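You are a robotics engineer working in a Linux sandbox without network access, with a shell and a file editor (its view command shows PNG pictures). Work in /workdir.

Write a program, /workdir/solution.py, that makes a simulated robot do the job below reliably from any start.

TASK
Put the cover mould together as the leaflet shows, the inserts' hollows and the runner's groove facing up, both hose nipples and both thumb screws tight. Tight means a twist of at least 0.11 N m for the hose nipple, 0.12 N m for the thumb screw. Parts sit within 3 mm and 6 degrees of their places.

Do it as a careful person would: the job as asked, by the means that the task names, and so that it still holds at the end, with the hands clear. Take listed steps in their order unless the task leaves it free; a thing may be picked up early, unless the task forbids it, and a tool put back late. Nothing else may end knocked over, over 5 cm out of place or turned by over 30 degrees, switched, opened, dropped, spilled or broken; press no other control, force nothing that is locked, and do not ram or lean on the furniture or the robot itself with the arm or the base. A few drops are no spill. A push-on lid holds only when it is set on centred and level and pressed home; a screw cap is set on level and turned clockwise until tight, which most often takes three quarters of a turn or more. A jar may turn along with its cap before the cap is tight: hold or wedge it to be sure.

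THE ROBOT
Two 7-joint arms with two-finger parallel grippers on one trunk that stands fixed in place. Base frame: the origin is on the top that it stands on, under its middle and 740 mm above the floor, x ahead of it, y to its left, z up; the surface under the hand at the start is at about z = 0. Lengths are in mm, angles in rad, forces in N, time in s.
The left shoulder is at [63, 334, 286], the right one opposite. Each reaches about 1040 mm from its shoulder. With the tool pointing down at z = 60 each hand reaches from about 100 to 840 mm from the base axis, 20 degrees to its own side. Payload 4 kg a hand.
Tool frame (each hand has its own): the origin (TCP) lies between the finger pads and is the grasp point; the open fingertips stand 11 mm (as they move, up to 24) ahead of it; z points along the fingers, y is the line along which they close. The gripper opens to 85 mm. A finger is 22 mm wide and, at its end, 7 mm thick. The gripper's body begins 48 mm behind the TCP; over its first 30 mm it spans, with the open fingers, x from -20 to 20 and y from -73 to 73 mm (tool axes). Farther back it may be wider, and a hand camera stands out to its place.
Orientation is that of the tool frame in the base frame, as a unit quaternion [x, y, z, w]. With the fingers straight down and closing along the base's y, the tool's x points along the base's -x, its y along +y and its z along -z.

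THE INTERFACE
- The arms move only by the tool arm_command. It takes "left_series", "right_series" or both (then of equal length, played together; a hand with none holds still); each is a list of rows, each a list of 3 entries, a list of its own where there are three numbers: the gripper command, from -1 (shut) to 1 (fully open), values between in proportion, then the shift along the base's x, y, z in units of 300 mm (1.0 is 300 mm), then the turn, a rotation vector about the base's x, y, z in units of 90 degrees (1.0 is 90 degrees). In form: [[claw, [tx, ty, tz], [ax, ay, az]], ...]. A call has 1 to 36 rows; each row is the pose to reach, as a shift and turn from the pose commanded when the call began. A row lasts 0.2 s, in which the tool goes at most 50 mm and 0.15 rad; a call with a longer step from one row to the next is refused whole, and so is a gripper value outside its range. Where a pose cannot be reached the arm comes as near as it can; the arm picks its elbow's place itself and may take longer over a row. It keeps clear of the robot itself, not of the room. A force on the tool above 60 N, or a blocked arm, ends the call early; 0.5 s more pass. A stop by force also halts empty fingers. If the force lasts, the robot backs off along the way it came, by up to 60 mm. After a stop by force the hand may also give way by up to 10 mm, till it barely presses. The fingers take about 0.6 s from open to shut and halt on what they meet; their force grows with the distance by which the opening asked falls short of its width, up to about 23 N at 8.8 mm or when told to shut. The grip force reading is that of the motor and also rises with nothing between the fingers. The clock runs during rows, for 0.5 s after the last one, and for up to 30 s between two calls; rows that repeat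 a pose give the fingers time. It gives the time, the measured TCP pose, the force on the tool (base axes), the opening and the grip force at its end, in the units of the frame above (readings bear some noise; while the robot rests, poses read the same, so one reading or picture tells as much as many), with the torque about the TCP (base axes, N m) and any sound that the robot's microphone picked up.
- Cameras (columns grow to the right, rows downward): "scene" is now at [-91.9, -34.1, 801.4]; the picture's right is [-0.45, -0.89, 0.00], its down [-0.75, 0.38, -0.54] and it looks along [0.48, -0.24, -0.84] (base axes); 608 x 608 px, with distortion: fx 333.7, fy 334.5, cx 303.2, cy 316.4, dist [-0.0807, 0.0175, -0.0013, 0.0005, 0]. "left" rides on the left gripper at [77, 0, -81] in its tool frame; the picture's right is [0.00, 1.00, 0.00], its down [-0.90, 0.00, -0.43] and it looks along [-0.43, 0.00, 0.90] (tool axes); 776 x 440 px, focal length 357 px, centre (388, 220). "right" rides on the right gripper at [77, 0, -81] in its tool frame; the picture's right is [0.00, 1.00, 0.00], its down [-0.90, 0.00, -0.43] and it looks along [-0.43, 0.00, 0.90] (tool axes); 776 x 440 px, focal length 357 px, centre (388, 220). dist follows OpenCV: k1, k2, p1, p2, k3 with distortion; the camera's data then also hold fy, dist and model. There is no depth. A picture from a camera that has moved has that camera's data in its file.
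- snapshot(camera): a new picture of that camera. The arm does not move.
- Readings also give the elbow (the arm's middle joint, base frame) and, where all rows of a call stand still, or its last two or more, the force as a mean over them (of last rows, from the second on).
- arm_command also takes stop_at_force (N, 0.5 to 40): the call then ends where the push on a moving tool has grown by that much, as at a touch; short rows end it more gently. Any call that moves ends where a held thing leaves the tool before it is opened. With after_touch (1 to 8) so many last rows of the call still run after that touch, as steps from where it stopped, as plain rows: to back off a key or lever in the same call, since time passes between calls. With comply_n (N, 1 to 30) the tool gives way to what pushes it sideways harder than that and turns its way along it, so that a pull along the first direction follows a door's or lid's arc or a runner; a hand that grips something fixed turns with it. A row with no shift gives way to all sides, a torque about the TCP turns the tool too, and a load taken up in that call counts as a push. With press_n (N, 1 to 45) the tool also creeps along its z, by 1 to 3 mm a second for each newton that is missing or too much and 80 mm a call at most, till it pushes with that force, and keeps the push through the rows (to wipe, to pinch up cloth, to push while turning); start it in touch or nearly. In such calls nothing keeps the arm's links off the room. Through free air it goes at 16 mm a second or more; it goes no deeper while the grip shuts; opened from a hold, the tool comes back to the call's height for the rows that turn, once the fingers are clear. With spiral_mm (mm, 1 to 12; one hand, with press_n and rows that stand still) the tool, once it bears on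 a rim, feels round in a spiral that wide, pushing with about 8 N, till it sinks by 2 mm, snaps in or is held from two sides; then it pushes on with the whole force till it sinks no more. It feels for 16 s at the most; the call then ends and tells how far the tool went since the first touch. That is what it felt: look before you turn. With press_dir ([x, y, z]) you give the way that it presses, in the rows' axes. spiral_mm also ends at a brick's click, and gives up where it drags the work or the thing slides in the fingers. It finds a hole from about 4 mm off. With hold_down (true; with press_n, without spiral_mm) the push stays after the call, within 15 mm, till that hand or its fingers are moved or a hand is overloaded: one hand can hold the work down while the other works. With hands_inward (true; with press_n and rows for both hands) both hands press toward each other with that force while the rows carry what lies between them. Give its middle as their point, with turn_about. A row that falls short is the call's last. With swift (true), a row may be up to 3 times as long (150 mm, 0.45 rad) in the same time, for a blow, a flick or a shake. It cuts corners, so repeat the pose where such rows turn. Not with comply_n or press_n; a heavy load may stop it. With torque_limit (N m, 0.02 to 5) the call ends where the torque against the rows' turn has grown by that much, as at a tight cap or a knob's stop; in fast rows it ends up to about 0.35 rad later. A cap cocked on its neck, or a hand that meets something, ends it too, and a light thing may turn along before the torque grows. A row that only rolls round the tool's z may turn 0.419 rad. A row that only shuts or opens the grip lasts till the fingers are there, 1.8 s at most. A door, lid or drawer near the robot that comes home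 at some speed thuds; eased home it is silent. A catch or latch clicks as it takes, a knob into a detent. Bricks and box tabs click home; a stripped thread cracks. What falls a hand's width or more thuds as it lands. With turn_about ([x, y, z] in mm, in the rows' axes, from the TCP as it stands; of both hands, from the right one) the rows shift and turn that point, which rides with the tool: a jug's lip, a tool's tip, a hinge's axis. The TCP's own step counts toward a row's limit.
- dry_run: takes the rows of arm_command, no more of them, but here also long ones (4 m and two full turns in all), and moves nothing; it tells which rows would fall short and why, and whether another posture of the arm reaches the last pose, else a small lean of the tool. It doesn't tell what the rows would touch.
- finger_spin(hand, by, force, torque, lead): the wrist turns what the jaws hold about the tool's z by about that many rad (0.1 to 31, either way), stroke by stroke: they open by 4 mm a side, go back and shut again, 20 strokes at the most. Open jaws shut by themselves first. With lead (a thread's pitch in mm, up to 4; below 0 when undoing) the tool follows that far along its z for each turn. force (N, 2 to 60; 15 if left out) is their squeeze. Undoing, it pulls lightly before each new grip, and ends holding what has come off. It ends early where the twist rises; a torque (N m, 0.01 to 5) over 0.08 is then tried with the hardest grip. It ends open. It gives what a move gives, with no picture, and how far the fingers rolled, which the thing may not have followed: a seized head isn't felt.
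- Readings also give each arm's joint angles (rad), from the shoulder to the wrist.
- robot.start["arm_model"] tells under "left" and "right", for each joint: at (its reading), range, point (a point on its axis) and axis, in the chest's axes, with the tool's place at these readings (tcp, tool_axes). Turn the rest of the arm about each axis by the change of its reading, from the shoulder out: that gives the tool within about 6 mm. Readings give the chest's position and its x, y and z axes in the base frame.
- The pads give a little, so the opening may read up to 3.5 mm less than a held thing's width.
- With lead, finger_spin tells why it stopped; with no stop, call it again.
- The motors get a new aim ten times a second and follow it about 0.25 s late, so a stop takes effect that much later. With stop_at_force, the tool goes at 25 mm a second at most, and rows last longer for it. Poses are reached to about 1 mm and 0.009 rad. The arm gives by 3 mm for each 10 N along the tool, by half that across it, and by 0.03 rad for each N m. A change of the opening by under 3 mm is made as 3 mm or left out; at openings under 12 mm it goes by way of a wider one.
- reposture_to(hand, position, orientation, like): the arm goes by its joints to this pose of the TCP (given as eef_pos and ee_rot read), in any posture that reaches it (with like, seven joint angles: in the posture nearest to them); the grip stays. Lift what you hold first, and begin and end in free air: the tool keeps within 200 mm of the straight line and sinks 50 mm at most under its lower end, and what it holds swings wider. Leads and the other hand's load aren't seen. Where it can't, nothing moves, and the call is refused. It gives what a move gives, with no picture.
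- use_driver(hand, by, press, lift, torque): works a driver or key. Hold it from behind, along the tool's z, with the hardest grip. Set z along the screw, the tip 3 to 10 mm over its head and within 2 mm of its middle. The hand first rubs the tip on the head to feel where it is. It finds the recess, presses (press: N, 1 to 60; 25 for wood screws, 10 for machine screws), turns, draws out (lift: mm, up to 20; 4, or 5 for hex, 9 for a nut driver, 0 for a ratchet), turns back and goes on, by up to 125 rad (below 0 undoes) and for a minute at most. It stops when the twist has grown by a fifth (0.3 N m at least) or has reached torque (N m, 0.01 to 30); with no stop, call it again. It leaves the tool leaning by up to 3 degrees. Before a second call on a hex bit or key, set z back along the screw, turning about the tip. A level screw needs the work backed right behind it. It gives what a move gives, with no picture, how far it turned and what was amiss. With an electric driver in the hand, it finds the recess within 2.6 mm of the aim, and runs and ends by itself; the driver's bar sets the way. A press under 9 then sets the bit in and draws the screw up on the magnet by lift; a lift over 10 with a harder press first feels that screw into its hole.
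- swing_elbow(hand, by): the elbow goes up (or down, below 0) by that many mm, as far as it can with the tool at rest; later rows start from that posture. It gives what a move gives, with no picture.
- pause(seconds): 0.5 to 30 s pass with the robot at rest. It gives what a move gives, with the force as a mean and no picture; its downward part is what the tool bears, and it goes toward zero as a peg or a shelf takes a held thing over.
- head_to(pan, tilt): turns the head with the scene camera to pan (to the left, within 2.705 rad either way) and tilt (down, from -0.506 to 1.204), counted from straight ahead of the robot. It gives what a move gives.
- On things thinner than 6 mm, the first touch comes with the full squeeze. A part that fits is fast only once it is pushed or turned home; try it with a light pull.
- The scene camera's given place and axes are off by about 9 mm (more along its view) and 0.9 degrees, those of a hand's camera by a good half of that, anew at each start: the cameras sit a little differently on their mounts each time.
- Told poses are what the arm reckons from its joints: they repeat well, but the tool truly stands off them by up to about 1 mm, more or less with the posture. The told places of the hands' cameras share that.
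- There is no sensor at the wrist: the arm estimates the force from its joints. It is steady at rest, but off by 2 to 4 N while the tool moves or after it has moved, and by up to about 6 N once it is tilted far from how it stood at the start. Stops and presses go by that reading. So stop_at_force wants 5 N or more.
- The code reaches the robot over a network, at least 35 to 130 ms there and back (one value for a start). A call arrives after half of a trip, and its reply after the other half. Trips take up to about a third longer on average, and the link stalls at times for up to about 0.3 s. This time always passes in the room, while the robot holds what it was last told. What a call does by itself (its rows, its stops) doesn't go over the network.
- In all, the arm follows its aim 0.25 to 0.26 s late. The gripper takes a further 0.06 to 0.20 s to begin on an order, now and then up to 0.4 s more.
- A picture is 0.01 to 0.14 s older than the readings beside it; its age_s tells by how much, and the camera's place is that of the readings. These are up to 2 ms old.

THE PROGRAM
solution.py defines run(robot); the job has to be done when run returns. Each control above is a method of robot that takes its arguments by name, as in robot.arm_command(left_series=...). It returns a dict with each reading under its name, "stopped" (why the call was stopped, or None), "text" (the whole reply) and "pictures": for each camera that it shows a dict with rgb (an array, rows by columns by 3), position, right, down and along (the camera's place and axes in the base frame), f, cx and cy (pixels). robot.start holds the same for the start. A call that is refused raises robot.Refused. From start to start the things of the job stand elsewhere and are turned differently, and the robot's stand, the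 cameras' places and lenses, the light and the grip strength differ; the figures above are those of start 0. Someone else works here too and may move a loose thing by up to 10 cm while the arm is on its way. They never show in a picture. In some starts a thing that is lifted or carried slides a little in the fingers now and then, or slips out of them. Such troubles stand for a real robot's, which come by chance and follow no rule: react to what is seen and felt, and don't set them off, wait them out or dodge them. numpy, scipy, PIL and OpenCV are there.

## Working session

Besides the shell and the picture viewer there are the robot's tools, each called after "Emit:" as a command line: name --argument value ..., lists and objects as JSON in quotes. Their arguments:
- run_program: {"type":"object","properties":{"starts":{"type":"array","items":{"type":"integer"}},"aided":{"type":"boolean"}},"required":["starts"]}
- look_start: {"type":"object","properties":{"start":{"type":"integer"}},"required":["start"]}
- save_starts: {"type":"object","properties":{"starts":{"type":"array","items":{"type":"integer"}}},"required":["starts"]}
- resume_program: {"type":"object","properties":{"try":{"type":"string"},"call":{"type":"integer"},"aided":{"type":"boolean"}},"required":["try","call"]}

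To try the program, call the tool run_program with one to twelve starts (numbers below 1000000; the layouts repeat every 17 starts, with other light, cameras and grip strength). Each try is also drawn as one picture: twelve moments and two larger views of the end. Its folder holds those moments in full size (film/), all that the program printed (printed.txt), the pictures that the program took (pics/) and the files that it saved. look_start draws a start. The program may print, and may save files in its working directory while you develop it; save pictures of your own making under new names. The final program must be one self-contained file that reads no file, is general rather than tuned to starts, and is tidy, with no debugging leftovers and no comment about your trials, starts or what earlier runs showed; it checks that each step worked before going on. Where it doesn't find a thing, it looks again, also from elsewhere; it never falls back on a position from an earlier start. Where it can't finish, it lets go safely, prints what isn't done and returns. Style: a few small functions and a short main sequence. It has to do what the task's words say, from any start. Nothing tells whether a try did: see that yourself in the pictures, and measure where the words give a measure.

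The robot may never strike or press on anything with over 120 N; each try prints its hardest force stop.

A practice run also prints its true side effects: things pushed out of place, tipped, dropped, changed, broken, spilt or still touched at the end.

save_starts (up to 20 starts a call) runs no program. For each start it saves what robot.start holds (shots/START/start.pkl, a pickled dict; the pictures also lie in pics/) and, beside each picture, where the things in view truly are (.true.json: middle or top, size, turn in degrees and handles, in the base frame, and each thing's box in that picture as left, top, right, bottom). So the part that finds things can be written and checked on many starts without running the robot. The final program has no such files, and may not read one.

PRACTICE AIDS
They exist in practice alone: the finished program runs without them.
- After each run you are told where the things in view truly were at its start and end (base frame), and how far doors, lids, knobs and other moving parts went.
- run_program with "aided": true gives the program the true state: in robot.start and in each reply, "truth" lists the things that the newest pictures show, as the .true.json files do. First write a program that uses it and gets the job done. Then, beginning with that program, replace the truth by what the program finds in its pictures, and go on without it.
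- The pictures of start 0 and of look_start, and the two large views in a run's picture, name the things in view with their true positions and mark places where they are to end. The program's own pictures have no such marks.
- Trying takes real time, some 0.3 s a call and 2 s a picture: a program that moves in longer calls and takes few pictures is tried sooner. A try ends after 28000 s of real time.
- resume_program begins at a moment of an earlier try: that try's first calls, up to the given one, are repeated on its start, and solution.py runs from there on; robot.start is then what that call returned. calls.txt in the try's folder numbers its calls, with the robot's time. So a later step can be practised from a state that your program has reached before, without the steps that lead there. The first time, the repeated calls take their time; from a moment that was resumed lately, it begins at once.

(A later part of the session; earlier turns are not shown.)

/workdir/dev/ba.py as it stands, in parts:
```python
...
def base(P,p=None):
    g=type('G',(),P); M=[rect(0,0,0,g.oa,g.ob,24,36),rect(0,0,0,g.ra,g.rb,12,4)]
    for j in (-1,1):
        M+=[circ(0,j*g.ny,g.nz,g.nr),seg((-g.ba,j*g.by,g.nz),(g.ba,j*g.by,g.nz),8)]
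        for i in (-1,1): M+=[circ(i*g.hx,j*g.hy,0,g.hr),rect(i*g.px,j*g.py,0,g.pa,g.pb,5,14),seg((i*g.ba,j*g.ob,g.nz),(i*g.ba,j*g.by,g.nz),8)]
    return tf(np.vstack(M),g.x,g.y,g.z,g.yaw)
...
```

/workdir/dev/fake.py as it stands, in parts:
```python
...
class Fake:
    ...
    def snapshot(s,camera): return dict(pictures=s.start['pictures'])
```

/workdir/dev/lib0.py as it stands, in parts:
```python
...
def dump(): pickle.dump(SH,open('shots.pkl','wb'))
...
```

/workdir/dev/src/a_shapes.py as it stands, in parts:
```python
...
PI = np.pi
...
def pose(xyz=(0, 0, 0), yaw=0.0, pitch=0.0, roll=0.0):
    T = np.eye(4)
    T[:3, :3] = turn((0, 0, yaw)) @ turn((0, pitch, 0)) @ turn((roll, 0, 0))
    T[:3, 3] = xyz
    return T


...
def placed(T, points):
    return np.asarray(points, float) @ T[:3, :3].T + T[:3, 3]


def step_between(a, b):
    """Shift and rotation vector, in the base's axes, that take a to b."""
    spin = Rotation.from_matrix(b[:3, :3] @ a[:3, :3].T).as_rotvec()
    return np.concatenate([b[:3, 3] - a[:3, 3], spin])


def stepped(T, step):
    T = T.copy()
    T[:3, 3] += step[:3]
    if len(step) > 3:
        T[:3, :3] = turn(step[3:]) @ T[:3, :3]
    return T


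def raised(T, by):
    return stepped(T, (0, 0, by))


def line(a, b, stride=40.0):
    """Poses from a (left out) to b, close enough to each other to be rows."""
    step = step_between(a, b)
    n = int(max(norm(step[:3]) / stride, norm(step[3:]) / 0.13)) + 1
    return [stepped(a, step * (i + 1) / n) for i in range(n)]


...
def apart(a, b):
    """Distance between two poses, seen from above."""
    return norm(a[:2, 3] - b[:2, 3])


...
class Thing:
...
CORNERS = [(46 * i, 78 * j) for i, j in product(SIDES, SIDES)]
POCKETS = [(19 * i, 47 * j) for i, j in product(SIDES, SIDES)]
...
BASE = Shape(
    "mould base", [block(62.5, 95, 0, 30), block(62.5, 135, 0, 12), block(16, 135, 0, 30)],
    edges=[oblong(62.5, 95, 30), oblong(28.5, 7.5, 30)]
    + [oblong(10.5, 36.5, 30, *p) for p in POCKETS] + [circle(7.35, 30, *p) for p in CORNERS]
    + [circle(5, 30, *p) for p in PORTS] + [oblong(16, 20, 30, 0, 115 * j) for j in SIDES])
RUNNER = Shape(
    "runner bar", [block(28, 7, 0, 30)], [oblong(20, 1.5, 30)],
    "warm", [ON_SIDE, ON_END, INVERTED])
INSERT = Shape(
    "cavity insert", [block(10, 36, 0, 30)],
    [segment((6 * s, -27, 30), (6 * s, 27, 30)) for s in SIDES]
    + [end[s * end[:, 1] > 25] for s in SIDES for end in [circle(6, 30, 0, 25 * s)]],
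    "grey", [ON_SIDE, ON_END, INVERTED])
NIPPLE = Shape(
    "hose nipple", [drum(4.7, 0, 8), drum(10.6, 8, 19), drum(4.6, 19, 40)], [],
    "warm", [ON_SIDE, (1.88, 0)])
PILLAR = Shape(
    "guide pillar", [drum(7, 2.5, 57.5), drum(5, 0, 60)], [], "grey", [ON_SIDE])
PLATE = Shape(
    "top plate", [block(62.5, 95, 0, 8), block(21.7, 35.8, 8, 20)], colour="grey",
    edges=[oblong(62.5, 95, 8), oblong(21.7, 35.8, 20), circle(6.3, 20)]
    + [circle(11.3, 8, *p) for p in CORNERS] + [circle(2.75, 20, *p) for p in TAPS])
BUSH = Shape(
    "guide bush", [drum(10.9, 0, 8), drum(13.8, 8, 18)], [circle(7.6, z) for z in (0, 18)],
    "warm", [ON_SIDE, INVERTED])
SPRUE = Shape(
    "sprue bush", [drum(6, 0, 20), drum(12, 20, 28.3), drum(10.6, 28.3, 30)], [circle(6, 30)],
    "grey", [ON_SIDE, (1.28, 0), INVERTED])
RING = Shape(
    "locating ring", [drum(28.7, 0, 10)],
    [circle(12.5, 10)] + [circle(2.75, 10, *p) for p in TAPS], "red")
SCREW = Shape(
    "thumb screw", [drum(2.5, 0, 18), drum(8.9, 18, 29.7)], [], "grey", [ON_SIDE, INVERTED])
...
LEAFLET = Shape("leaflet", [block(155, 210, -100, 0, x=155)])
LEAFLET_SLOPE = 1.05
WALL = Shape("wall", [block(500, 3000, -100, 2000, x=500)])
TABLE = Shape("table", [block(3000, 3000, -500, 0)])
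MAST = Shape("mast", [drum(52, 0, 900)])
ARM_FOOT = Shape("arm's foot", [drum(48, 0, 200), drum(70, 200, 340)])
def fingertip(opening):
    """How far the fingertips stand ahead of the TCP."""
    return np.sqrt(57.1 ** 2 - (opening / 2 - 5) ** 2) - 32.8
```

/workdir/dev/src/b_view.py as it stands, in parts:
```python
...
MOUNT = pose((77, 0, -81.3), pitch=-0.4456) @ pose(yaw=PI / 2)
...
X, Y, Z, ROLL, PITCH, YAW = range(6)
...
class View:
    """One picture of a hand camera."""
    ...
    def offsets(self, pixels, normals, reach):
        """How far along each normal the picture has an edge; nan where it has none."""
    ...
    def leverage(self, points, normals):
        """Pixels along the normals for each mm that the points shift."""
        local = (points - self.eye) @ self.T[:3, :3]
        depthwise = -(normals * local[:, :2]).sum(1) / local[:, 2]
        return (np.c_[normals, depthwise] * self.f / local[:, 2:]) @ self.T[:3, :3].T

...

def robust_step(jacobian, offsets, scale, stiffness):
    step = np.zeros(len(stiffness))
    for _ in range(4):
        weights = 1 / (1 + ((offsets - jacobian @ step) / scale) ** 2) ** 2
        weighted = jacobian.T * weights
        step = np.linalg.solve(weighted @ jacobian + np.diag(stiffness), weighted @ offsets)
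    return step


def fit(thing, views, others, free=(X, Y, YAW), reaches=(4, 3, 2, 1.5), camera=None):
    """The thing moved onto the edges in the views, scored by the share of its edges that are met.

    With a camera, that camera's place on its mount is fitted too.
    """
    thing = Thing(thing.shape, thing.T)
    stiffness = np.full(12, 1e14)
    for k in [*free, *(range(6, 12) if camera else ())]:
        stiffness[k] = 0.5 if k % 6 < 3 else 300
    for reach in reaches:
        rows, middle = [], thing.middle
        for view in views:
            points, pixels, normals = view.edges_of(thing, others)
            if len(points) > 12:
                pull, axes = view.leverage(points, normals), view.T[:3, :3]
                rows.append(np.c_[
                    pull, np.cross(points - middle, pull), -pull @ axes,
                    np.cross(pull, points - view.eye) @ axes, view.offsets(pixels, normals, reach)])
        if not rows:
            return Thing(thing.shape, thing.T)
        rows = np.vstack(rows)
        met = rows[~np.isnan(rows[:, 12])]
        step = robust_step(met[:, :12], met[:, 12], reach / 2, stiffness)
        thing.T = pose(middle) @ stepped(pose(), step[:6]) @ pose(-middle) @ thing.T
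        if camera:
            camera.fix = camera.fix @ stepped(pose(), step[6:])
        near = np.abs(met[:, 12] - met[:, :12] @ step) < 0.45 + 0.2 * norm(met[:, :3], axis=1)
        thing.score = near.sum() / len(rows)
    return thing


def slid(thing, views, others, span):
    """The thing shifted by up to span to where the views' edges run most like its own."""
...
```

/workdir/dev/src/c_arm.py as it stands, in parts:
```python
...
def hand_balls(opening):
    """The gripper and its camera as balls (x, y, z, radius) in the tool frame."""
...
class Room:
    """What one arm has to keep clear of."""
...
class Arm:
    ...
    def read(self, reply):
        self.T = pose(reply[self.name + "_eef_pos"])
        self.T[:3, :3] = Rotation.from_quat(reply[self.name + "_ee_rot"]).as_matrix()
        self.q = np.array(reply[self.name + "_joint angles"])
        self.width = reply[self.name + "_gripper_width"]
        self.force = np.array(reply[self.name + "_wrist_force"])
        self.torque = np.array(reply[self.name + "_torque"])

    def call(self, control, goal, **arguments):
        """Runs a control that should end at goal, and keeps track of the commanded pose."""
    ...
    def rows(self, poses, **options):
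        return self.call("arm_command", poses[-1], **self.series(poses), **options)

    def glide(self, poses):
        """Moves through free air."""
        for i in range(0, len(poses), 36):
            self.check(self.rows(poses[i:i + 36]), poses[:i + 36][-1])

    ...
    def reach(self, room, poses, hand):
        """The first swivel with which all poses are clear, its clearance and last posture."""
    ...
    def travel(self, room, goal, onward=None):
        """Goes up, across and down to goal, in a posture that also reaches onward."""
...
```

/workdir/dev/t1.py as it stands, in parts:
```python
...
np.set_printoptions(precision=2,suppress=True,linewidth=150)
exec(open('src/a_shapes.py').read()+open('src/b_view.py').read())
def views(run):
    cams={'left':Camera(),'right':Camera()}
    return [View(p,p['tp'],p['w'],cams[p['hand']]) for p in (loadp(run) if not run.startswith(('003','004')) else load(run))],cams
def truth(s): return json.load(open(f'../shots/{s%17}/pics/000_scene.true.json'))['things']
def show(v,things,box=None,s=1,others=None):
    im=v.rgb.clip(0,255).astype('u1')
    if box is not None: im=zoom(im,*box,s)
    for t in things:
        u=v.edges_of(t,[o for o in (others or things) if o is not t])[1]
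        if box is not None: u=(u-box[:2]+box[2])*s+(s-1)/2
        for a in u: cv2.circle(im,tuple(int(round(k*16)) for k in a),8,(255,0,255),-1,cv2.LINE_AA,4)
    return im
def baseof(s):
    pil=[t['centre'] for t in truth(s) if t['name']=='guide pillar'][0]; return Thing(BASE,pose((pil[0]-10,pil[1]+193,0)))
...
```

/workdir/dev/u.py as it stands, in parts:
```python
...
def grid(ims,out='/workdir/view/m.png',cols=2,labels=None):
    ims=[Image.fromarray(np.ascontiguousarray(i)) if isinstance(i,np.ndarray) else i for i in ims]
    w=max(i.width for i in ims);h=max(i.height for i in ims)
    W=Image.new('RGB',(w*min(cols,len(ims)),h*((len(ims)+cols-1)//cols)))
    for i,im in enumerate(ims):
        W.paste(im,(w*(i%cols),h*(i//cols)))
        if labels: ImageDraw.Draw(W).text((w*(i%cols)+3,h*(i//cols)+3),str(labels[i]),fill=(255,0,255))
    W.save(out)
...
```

View /workdir/start0/pics/000_scene.png

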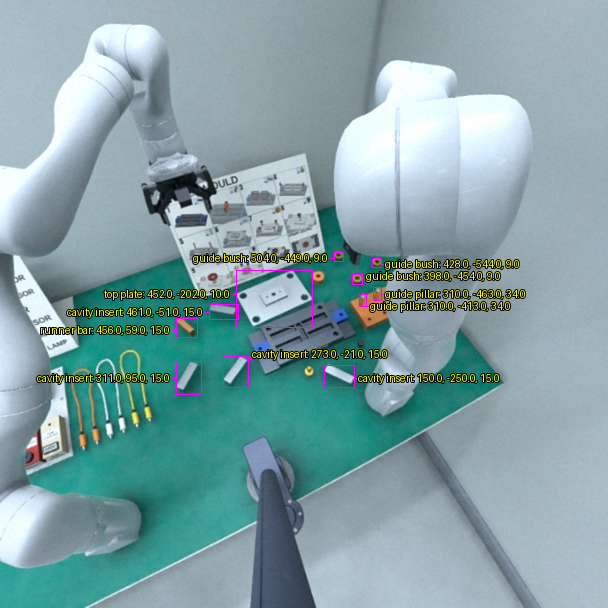

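```bash
cd /workdir/dev; cat > t0.py <<'E'
from t1 import *
V,c=views('005_start0')
grid([cv2.resize(show(v,[]),None,fx=.66,fy=.66,interpolation=cv2.INTER_AREA) for v in V[:9]],cols=3)
for t in truth(0): print(t)
E
python3 t0.py; cat ../runs/005_start0/printed.txt | tail -40
```

```text
{'name': 'runner bar', 'centre': [456.0, 59.0, 15.0], 'size': [14.0, 56.0, 30.0], 'yaw': 115.0, 'tilt': 0, 'foot_top_z': [0.0, 30.0], 'box': [176, 318, 197, 337]}
{'name': 'cavity insert', 'centre': [273.0, -21.0, 15.0], 'size': [72.0, 20.0, 30.0], 'yaw': -56.0, 'tilt': 0, 'foot_top_z': [0.0, 30.0], 'box': [223, 356, 248, 387]}
{'name': 'cavity insert', 'centre': [461.0, -51.0, 15.0], 'size': [72.0, 20.0, 30.0], 'yaw': -127.0, 'tilt': 0, 'foot_top_z': [0.0, 30.0], 'box': [209, 304, 238, 319]}
{'name': 'cavity insert', 'centre': [150.0, -250.0, 15.0], 'size': [72.0, 20.0, 30.0], 'yaw': -144.0, 'tilt': 0, 'foot_top_z': [0.0, 30.0], 'box': [324, 365, 354, 387]}
{'name': 'cavity insert', 'centre': [311.0, 95.0, 15.0], 'size': [72.0, 20.0, 30.0], 'yaw': 133.0, 'tilt': 0, 'foot_top_z': [0.0, 30.0], 'box': [176, 361, 201, 394]}
{'name': 'guide pillar', 'centre': [310.0, -413.0, 34.0], 'size': [14.0, 14.0, 60.0], 'yaw': -90.0, 'tilt': 0, 'foot_top_z': [4.0, 64.0], 'box': [359, 294, 366, 306]}
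{'name': 'guide pillar', 'centre': [310.0, -463.0, 34.0], 'size': [14.0, 14.0, 60.0], 'yaw': -90.0, 'tilt': 0, 'foot_top_z': [4.0, 64.0], 'box': [373, 287, 381, 300]}
{'name': 'guide pillar', 'centre': [310.0, -513.0, 34.0], 'size': [14.0, 14.0, 60.0], 'yaw': -90.0, 'tilt': 0, 'foot_top_z': [4.0, 64.0]}
{'name': 'guide pillar', 'centre': [310.0, -563.0, 34.0], 'size': [14.0, 14.0, 60.0], 'yaw': -90.0, 'tilt': 0, 'foot_top_z': [4.0, 64.0]}
{'name': 'top plate', 'centre': [452.0, -202.0, 10.0], 'size': [190.0, 125.0, 20.0], 'yaw': -87.0, 'tilt': 0, 'foot_top_z': [0.0, 20.0], 'box': [236, 270, 312, 327]}
{'name': 'guide bush', 'centre': [398.0, -454.0, 9.0], 'size': [28.0, 28.0, 18.0], 'yaw': -79.0, 'tilt': 0, 'foot_top_z': [0.0, 18.0], 'box': [352, 274, 362, 284]}
{'name': 'guide bush', 'centre': [428.0, -544.0, 9.0], 'size': [28.0, 28.0, 18.0], 'yaw': -168.0, 'tilt': 0, 'foot_top_z': [0.0, 18.0], 'box': [372, 258, 381, 267]}
{'name': 'guide bush', 'centre': [504.0, -449.0, 9.0], 'size': [28.0, 28.0, 18.0], 'yaw': -71.0, 'tilt': 0, 'foot_top_z': [0.0, 18.0], 'box': [334, 252, 343, 261]}
{'name': 'sprue bush', 'centre': [224.0, -514.0, 15.0], 'size': [24.0, 24.0, 30.0], 'yaw': 170.0, 'tilt': 0, 'foot_top_z': [0.0, 30.0]}
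{'name': 'locating ring', 'centre': [528.0, -567.0, 5.0], 'size': [57.0, 57.0, 10.0], 'yaw': -10.0, 'tilt': 0, 'foot_top_z': [0.0, 10.0]}
{'name': 'hose nipple', 'centre': [168.0, -608.0, 20.0], 'size': [22.0, 22.0, 40.0], 'yaw': -8.0, 'tilt': 0, 'foot_top_z': [0.0, 40.0]}
[ 1.412  0.164  1.874  1.813 -0.159  1.379 -1.646]
```

View /workdir/view/m.png

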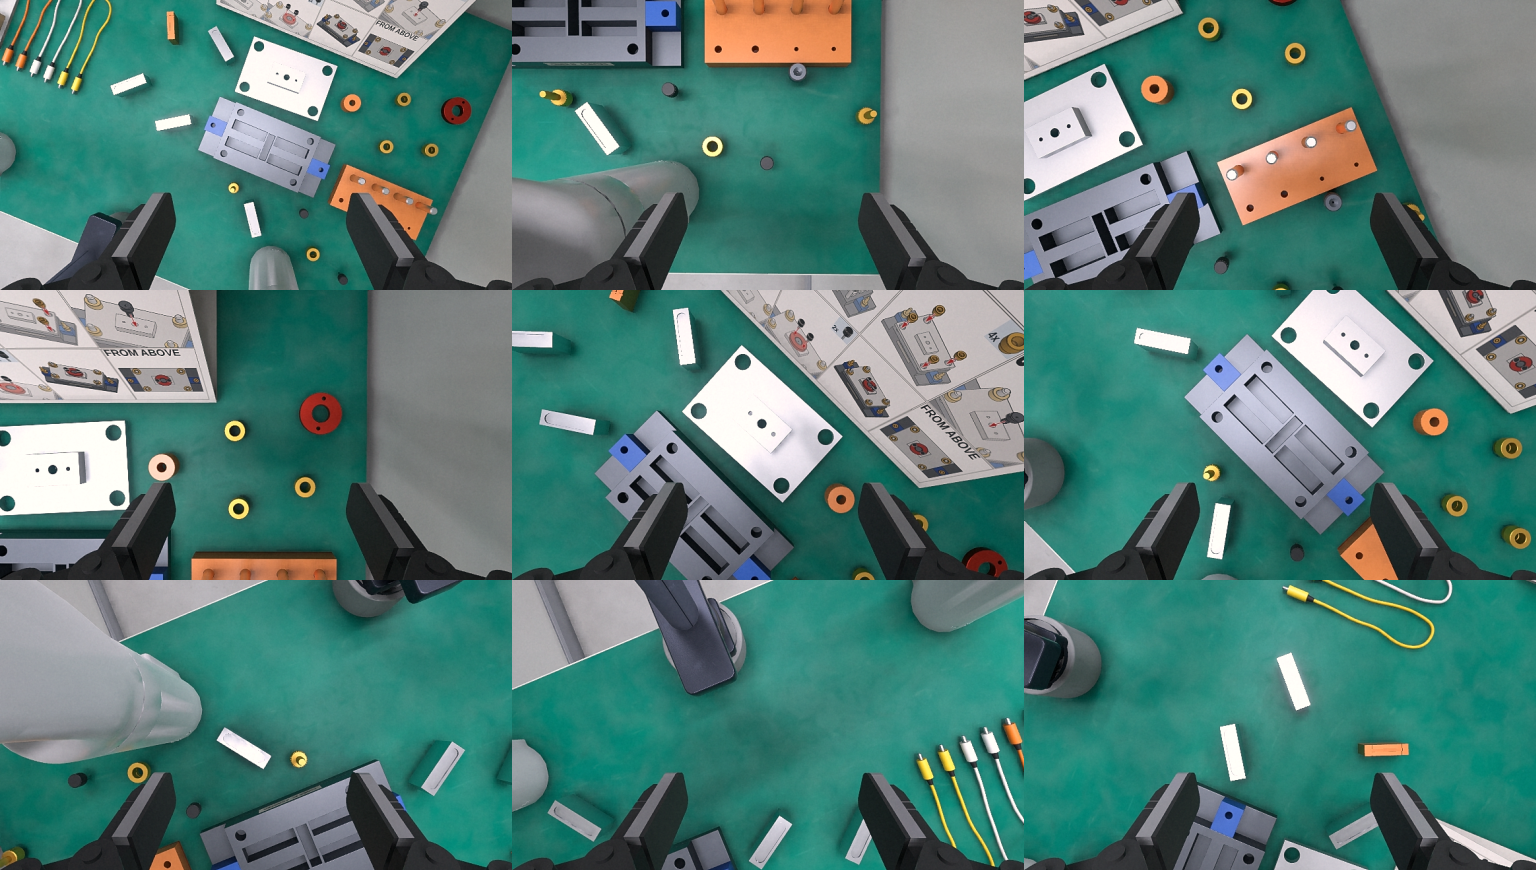

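```bash
cd /workdir/dev; python3 - <<'E'
import re
s=open('src/b_view.py').read()
s=s.replace('''def fit(thing, views, others, free=(X, Y, YAW), reaches=(4, 3, 2, 1.5), camera=None):
    """The thing moved onto the edges in the views, scored by the share of its edges that are met.

    With a camera, that camera's place on its mount is fitted too.
    """''','''def fit(thing, views, others, free=(X, Y, YAW), reaches=(4, 3, 2, 1.5), frame=pose(), camera=None):
    """The thing moved onto the edges in the views, scored by the share of its edges that are met.

    It is free along and about the axes of frame. With a camera, its mounting is fitted too.
    """''')
s=s.replace('''        rows, middle = [], thing.middle
''','''        rows, pivot = [], stepped(frame, thing.middle - frame[:3, 3])
''')
s=s.replace('''                pull, axes = view.leverage(points, normals), view.T[:3, :3]
                rows.append(np.c_[
                    pull, np.cross(points - middle, pull), -pull @ axes,
                    np.cross(pull, points - view.eye) @ axes, view.offsets(pixels, normals, reach)])''','''                pull = view.leverage(points, normals)
                rows.append(np.c_[wrench(pivot, points, pull), wrench(view.T, points, -pull),
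                                  view.offsets(pixels, normals, reach)])''')
s=s.replace("thing.T = pose(middle) @ stepped(pose(), step[:6]) @ pose(-middle) @ thing.T","thing.T = pivot @ stepped(pose(), step[:6]) @ inv(pivot) @ thing.T")
s=s.replace('''def robust_step(''','''def wrench(frame, points, pull):
    return np.c_[pull @ frame[:3, :3], np.cross(points - frame[:3, 3], pull) @ frame[:3, :3]]


def robust_step(''')
open('src/b_view.py','w').write(s)
E
cat > src/spy.py <<'E'


# ---- dev only
import pickle, time, traceback
np.set_printoptions(precision=2, suppress=True, linewidth=170)
LOG = []
class Spy:
    def __init__(s, r): s.r = r; s.start = r.start; s.Refused = r.Refused; s.t = 0; s.n = 0; s.last = dict(r.start); s.shots = []
    def __getattr__(s, n):
        def f(**k):
            r = getattr(s.r, n)(**k); s.n += 1
            if n == 'snapshot':
                h = k['camera']; p = dict(r['pictures'][h], tp=np.array(s.last[h + '_eef_pos']), w=s.last[h + '_gripper_width'], hand=h, n=s.n, truth=r.get('truth'))
                p['png'] = cv2.imencode('.png', p.pop('rgb'))[1]; s.shots.append(p); s.truth = r.get('truth')
            if 't' in r and n != 'snapshot':
                s.last.update(r)
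                extra = [l for l in r['text'].split('\n') if not l.startswith(('t:', 'left_', 'right_', 'chest', 'head', 'truth'))]
                if extra or r['stopped']: print('   #%d' % s.n, n, {a: b for a, b in k.items() if 'series' not in a and a not in ('like','position','orientation')}, '%.1fs' % (r['t'] - s.t), extra)
                s.t = r['t']
            return r
        return f
_run = run
def run(robot):
    global SPY
    SPY = Spy(robot)
    try:
        _run(SPY)
    except Exception:
        print(traceback.format_exc())
    print('robot time', SPY.t, 'calls', SPY.n, 'pictures', len(SPY.shots), 'cpu', round(time.process_time()))
    pickle.dump(SPY.shots, open('shots.pkl', 'wb'))
E
cat > src/x1.py <<'E'

def d6(a,b): 
    d=step_between(pose(),inv(a)@b); return d*[1,1,1,57.3,57.3,57.3]
def snap(arm): return View(arm.robot.snapshot(camera=arm.name)["pictures"][arm.name], arm.T[:3,3], arm.width, arm.camera)
SH={s.name:s for s in (RUNNER,INSERT,NIPPLE,PILLAR,PLATE,BUSH,SPRUE,RING,SCREW)}
GR={RUNNER:(14,0,19.5),INSERT:(20,PI/2,19.5),NIPPLE:(22,0,9.5),PILLAR:(14,0,38),PLATE:(43,PI/2,9.2),BUSH:(28,0,9.2),SPRUE:(24,0,21),RING:(57,PI/2,1.5),SCREW:(18,0,19.5)}
def tr(t):
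    s=SH[t['name']]; return Thing(s,pose(t['centre'],np.radians(t['yaw']+90))@pose(-s.middle))
def state(tag,R): print(tag,'pos',R.T[:3,3],'F',R.force,'M',R.torque,'w',R.width)
def run(robot):
    parts=[tr(t) for t in robot.start['truth'] if t['name'] in SH]
    pil=[t for t in parts if t.shape is PILLAR][0].T[:3,3]
    B=pose((pil[0]-10,pil[1]+193,0)); base=Thing(BASE,B)
    L,R=arms=[Arm(robot,'left'),Arm(robot,'right')]
    things=[Thing(TABLE,pose()),Thing(MAST,pose()),base,Thing(LEAFLET,B@pose((236,0,0),pitch=-LEAFLET_SLOPE)),Thing(WALL,B@pose((0,-425,0),yaw=-PI/2)),Thing(WALL,B@pose((440,0,0)))]+[Thing(ARM_FOOT,pose((*a.links.shoulder[:2],0))) for a in arms]+parts
    oth=lambda *x:[t for t in things if t not in x]
    L.travel(Room(things,R),pose((360,400,330),yaw=-1,pitch=PI))
    V=[]
    for yaw,d,p in [(-1.6,200,0),(0,150,.1),(0,260,.44),(1.6,200,0),(2.6,180,0)]:
        T=pose(yaw=PI+yaw,pitch=PI+p); T=stepped(T,placed(B,(0,0,30))-placed(T@MOUNT,(0,-.15*d,d)))
        try: R.travel(Room(things,L),T); V.append(snap(R))
        except Trouble as e: print(e,yaw)
    b=fit(base,V,oth(base),free=(X,Y,Z,YAW),reaches=(16,12,10,8,6,4,3,2,2,1.5),camera=R.camera); print('base',d6(B,b.T),b.score,d6(pose(),R.camera.fix)); base.T=b.T
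    seats=[(RUNNER,(0,0,12),18)]+[(INSERT,(*p,12),18) for p in POCKETS]+[(NIPPLE,(0,121,30),0)]+[(PILLAR,(*p,12),18) for p in CORNERS]+[(PLATE,(0,0,42),30)]+[(BUSH,(*p,42),30) for p in CORNERS[:3]]+[(SPRUE,(0,0,42),20),(RING,(0,0,62),10)]
    for shape,xyz,depth in seats:
        w,gy,gz=GR[shape]; G=pose((0,0,gz),gy,PI)@pose((0,0,-fingertip(w)))
        yaws=np.arange(16)*PI/8 if shape.round else (0,PI)
        best=None
        for part in [p for p in parts if p.shape is shape]:
            room=Room(oth(part),L)
            A=[(T,r) for a in yaws for T in [part.T@pose(yaw=a)@G] for r in [R.reach(room,[raised(T,50),T],hand_balls(w+14))] if r]
            Bs=[(T,r,a) for a in yaws for T in [base.T@pose(xyz,a)@G] for r in [R.reach(room,[raised(T,50),T],hand_balls(w+8))] if r]
            for (T,r),(U,u,a) in product(A,Bs):
                c=abs(r[2][6]-u[2][6])+abs(r[2][6]-R.q[6])*.5+abs(u[2][6])*.3-(U[:3,0]@(B[:3,3]-U[:3,3]))/40
                if best is None or c<best[0]: best=(c,part,T,a)
        if best is None: print('no plan',shape.name); continue
        c,part,T,a=best; parts.remove(part); room=Room(things,L)
        print('==',shape.name,xyz,'call',robot.n)
        R.opening=min(w+14,85); R.travel(room,raised(T,45),T)
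        v=snap(R); f=fit(slid(part,[v],oth(part),6),[v],oth(part)); print('pre',d6(part.T,f.T),round(f.score,2))
        if f.score<.4:
            c=[tr(t) for t in robot.truth if t['name']==shape.name]; print('lost',[x.middle for x in c],part.middle)
            if not c: continue
            f=min(c,key=lambda x:apart(x.T,part.T)); T=f.T@inv(part.T)@T; part.T=f.T; R.travel(Room(things,L),raised(T,45),T)
            v=snap(R); f=fit(slid(part,[v],oth(part),6),[v],oth(part)); print('pre',d6(part.T,f.T),round(f.score,2))
        T=f.T@inv(part.T)@T; part.T=f.T
        R.rows(line(R.aim,T,12)+[T]); print('at',d6(T,R.T))
        R.opening=0; R.rows([R.aim]); state('gripped',R)
        H=inv(R.T)@part.T; H0=inv(G); H0[[0,2],3]=H[[0,2],3]; R.held=Thing(shape,H0); things.remove(part)
        R.glide(line(R.aim,raised(R.aim,30),15)); state('lifted',R)
        U=base.T@pose(xyz,a)@inv(H0)
        R.travel(Room(things,L),raised(U,depth+10),U)
        v=snap(R); h=Thing(shape,v.tool@H0)
        for free in ((X,Y,Z,PITCH),(X,Y,PITCH),(X,Y,YAW)):
            g=fit(h,[v],[],free=free,frame=v.tool); print('hand',step_between(H0,inv(v.tool)@g.T)*[1,1,1,57.3,57.3,57.3],round(g.score,2))
        b=fit(base,[v],oth(base)+[g]); print('host',d6(base.T,b.T),round(b.score,2))
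        if b.score<.4: b=base
        U=b.T@pose(xyz,a)@inv(g.T)@v.tool
        R.rows(line(R.aim,raised(U,depth+2),5)+[raised(U,depth+2)]); print('above',d6(raised(U,depth+2),R.T)); state('above',R)
        R.rows([R.aim]*8,press_n=15,spiral_mm=3); print('in',d6(U,R.T)); state('in',R)
        if shape is NIPPLE:
            for k in range(3):
                r=R.call('finger_spin',R.aim,hand='right',by=20,force=20,torque=.15,lead=1.5); print('spin',d6(U,R.T),R.q); state('spun',R); snap(R)
                if r['stopped']: break
        R.opening=w+8; R.rows([R.aim]); R.held=None; print('released',d6(U,R.T))
        R.glide(line(R.aim,raised(R.aim,45),15)); part.T=base.T@pose(xyz); things.append(part)
        v=snap(R); f=fit(part,[v],oth(part),free=(X,Y,YAW) if shape in(PLATE,RING) else (Z,)); print('seat',d6(part.T,f.T),round(f.score,2),[(t['centre'],t['yaw']) for t in robot.truth if t['name']==shape.name and norm(part.middle-t['centre'])<25])
E
cat src/a_shapes.py src/b_view.py src/c_arm.py src/x1.py src/spy.py > ../solution.py; python3 -c "
from t1 import *
for s in range(17): print(s,baseof(s).T[:2,3])"
```

```text
0 [ 300. -220.]
1 [300. -20.]
2 [300. -20.]
3 [ 200. -470.]
4 [ 250. -520.]
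5 [ 300. -120.]
6 [ 300. -470.]
7 [300. -20.]
8 [ 300. -320.]
9 [300. -20.]
10 [300. -20.]
11 [300. -20.]
12 [ 300. -220.]
13 [300. -20.]
14 [ 300. -220.]
15 [ 300. -320.]
16 [ 200. -120.]
```

Emit:
run_program --starts '[0,7]' --aided true

```text
start 0: the program ran to its end; ended at 363 s after 153 calls; force stops 0; side effects: none; picture: runs/006_start0/film.png
truly, at the start (base frame, mm): runner bar middle [456.0, 59.0, 15.0], turned 115.0 degrees; cavity insert middle [273.0, -21.0, 15.0], turned -56.0 degrees; cavity insert middle [461.0, -51.0, 15.0], turned -127.0 degrees; cavity insert middle [150.0, -250.0, 15.0], turned -144.0 degrees; cavity insert middle [311.0, 95.0, 15.0], turned 133.0 degrees; guide pillar middle [310.0, -413.0, 34.0], turned -90.0 degrees; guide pillar middle [310.0, -463.0, 34.0], turned -90.0 degrees; guide pillar middle [310.0, -513.0, 34.0], turned -90.0 degrees; guide pillar middle [310.0, -563.0, 34.0], turned -90.0 degrees; top plate middle [452.0, -202.0, 10.0], turned -87.0 degrees; guide bush middle [398.0, -454.0, 9.0], turned -79.0 degrees; guide bush middle [428.0, -544.0, 9.0], turned -168.0 degrees; guide bush middle [504.0, -449.0, 9.0], turned -71.0 degrees; sprue bush middle [224.0, -514.0, 15.0], turned 170.0 degrees; locating ring middle [528.0, -567.0, 5.0], turned -10.0 degrees; hose nipple middle [168.0, -608.0, 20.0], turned -8.0 degrees
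truly, at the end (base frame, mm): runner bar middle [300.0, -220.0, 27.0], turned 90.0 degrees; cavity insert middle [312.0, -173.0, 40.0], turned -93.0 degrees; cavity insert middle [150.0, -250.0, 15.0], turned -144.0 degrees; guide pillar middle [250.0, -97.0, 19.0], turned 61.0 degrees; guide pillar middle [415.0, -383.0, 7.0], turned -26.0 degrees; guide pillar middle [386.0, -141.0, 22.0], turned -19.0 degrees; guide pillar middle [310.0, -563.0, 34.0], turned -90.0 degrees; top plate middle [300.0, -222.0, 60.0], turned -92.0 degrees; guide bush middle [258.0, -142.0, 59.0], turned -33.0 degrees; guide bush middle [428.0, -544.0, 9.0], turned -168.0 degrees; guide bush middle [343.0, -302.0, 59.0], turned -48.0 degrees; sprue bush middle [224.0, -514.0, 15.0], turned 170.0 degrees; locating ring middle [302.0, -221.0, 75.0], turned 83.0 degrees; hose nipple middle [193.0, -188.0, 20.0], turned -36.0 degrees; thumb screw middle [201.0, -345.0, 15.0], turned -78.0 degrees; mould base middle [300.0, -220.0, 15.0], turned -90.0 degrees
 tool went since the first touch: [2.1, -1.3, -6.5]', 'stopped in row 8 (right hand): it sank and bears again, or is held from two sides; the commanded pose is now the measured one']
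in [-1.27  2.59 -7.33  1.4   0.51 -0.32]
in pos [ 343.3 -300.8   83.3] F [ 0.1 -0.1  0.9] M [ 0.04 -0.15  0.06] w 26.8
   #139 arm_command {} 1.0s ["right joints allow a turn about the tool's z of: [5.76, -2.967]"]
released [-1.09  2.37 -6.43  1.32  0.59 -0.32]
   #140 arm_command {} 1.1s ["right joints allow a turn about the tool's z of: [6.109, -3.316]"]
seat [-0.   -0.   -1.34  0.    0.   -0.  ] 0.27 [([342.0, -302.0, 60.0], -50.0)]
no plan sprue bush
== locating ring (0, 0, 62) call 141
   #142 arm_command {} 5.2s ["right joints allow a turn about the tool's z of: [4.189, -3.491]"]
pre [ 3.   -1.46  0.    0.   -0.   -5.42] 0.52
   #144 arm_command {} 1.7s ["right joints allow a turn about the tool's z of: [4.014, -3.665]"]
at [-0.29  0.29  0.14  0.11 -0.02  0.2 ]
   #145 arm_command {} 1.7s ["right joints allow a turn about the tool's z of: [4.014, -3.665]"]
gripped pos [ 530.1 -564.8   21.8] F [-1.8  0.1  3.4] M [-0.08 -0.36  0.04] w 57.6
   #146 arm_command {} 1.1s ["right joints allow a turn about the tool's z of: [4.014, -3.665]"]
lifted pos [ 529.4 -564.3   50.8] F [-1.4 -1.1 -0.5] M [ 0.23 -0.36 -0.03] w 57.6
   #147 arm_command {} 5.4s ["right joints allow a turn about the tool's z of: [5.76, -3.665]"]
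hand [ 1.8  -1.69 -3.46  0.    1.1  -0.  ] 0.88
hand [-0.85 -1.04 -0.01 -0.   -2.69  0.  ] 0.56
hand [-0.47 -0.79 -0.   -0.   -0.   -2.36] 0.39
host [-0.   -2.65  0.   -0.   -0.   -1.02] 0.3
   #149 arm_command {} 1.4s ["right joints allow a turn about the tool's z of: [5.76, -3.665]"]
above [ 0.09  0.   -0.13 -0.16  0.01 -0.16]
above pos [ 301.1 -218.    97. ] F [-0.3 -1.2 -0.1] M [ 0.23 -0.11  0.05] w 57.6
   #150 arm_command {'press_n': 15, 'spiral_mm': 3} 17.3s ["right joints allow a turn about the tool's z of: [5.585, -3.491]", 'the right tool went since the first touch: [0.4, -2.2, -7.9]']
in [-1.75  1.35  0.27 -0.32  0.02 -0.16]
in pos [ 302.2 -220.    84.6] F [0.3 0.2 5. ] M [ 0.15 -0.05 -0.02] w 56.8
   #151 arm_command {} 1.4s ["right joints allow a turn about the tool's z of: [5.585, -3.491]"]
released [-1.88  1.17  0.37 -0.32  0.02 -0.16]
   #152 arm_command {} 1.3s ["right joints allow a turn about the tool's z of: [5.76, -3.665]"]
seat [ 0.11  0.14 -0.    0.    0.    1.14] 0.41 [([302.0, -221.0, 75.0], 83.0)]
robot time 362.8 calls 153 pictures 41 cpu 8

start 7: the program ran to its end; ended at 34 s after 11 calls; force stops 0; side effects: none; picture: runs/006_start7/film.png
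truly, at the start (base frame, mm): runner bar middle [256.0, 289.0, 15.0], turned 76.0 degrees; cavity insert middle [484.0, 261.0, 15.0], turned -140.0 degrees; cavity insert middle [362.0, 361.0, 15.0], turned -165.0 degrees; cavity insert middle [343.0, 196.0, 15.0], turned -179.0 degrees; cavity insert middle [189.0, 373.0, 15.0], turned 142.0 degrees; guide pillar middle [310.0, -213.0, 34.0], turned -90.0 degrees; guide pillar middle [310.0, -263.0, 34.0], turned -90.0 degrees; guide pillar middle [310.0, -313.0, 34.0], turned -90.0 degrees; guide pillar middle [310.0, -363.0, 34.0], turned -90.0 degrees; top plate middle [448.0, -10.0, 10.0], turned -90.0 degrees; guide bush middle [379.0, -253.0, 9.0], turned 60.0 degrees; guide bush middle [335.0, -416.0, 9.0], turned -91.0 degrees; guide bush middle [100.0, -71.0, 9.0], turned -119.0 degrees; guide bush middle [447.0, -202.0, 9.0], turned -18.0 degrees; sprue bush middle [475.0, -328.0, 15.0], turned 107.0 degrees; locating ring middle [546.0, -291.0, 5.0], turned 21.0 degrees
truly, at the end (base frame, mm): runner bar middle [256.0, 289.0, 15.0], turned 76.0 degrees; cavity insert middle [484.0, 261.0, 15.0], turned -140.0 degrees; cavity insert middle [362.0, 361.0, 15.0], turned -165.0 degrees; cavity insert middle [343.0, 196.0, 15.0], turned -179.0 degrees; cavity insert middle [189.0, 373.0, 15.0], turned 142.0 degrees; guide pillar middle [310.0, -213.0, 34.0], turned -90.0 degrees; guide pillar middle [310.0, -263.0, 34.0], turned -90.0 degrees; guide pillar middle [310.0, -313.0, 34.0], turned -90.0 degrees; guide pillar middle [310.0, -363.0, 34.0], turned -90.0 degrees; top plate middle [448.0, -10.0, 10.0], turned -90.0 degrees; guide bush middle [379.0, -253.0, 9.0], turned 60.0 degrees; guide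 bush middle [335.0, -416.0, 9.0], turned -91.0 degrees; guide bush middle [100.0, -71.0, 9.0], turned -119.0 degrees; guide bush middle [447.0, -202.0, 9.0], turned -18.0 degrees; sprue bush middle [475.0, -328.0, 15.0], turned 107.0 degrees; locating ring middle [546.0, -291.0, 5.0], turned 21.0 degrees
   #1 arm_command {} 7.9s ["left joints allow a turn about the tool's z of: [3.665, -2.443]"]
   #2 arm_command {} 3.5s ["left joints allow a turn about the tool's z of: [4.887, -1.047]"]
   #3 arm_command {} 7.9s ["right joints allow a turn about the tool's z of: [1.396, -5.934]"]
   #4 arm_command {} 2.7s ["right joints allow a turn about the tool's z of: [1.571, -6.283]"]
   #6 arm_command {} 4.4s ["right joints allow a turn about the tool's z of: [2.967, -5.236]"]
the right arm has no clear way 0
   #8 arm_command {} 4.3s ["right joints allow a turn about the tool's z of: [5.061, -3.491]"]
   #10 arm_command {} 2.9s ["right joints allow a turn about the tool's z of: [5.934, -2.443]"]
base [ 0.24 -0.15 -3.45  0.   -0.   -1.36] 0.9826402906742027 [-1.14 -2.24  4.94  0.52 -0.31  1.63]
== runner bar (0, 0, 12) call 11
Traceback (most recent call last):
  File "solution.py", line 746, in run
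    _run(SPY)
    ~~~~^^^^^
  File "solution.py", line 691, in run
    R.opening=min(w+14,85); R.travel(room,raised(T,45),T)
                            ~~~~~~~~^^^^^^^^^^^^^^^^^^^^^
  File "solution.py", line 637, in travel
    raise Trouble(f"the {self.name} arm has no clear way")
<run_path>.Trouble: the right arm has no clear way

robot time 33.6 calls 11 pictures 4 cpu 1
```

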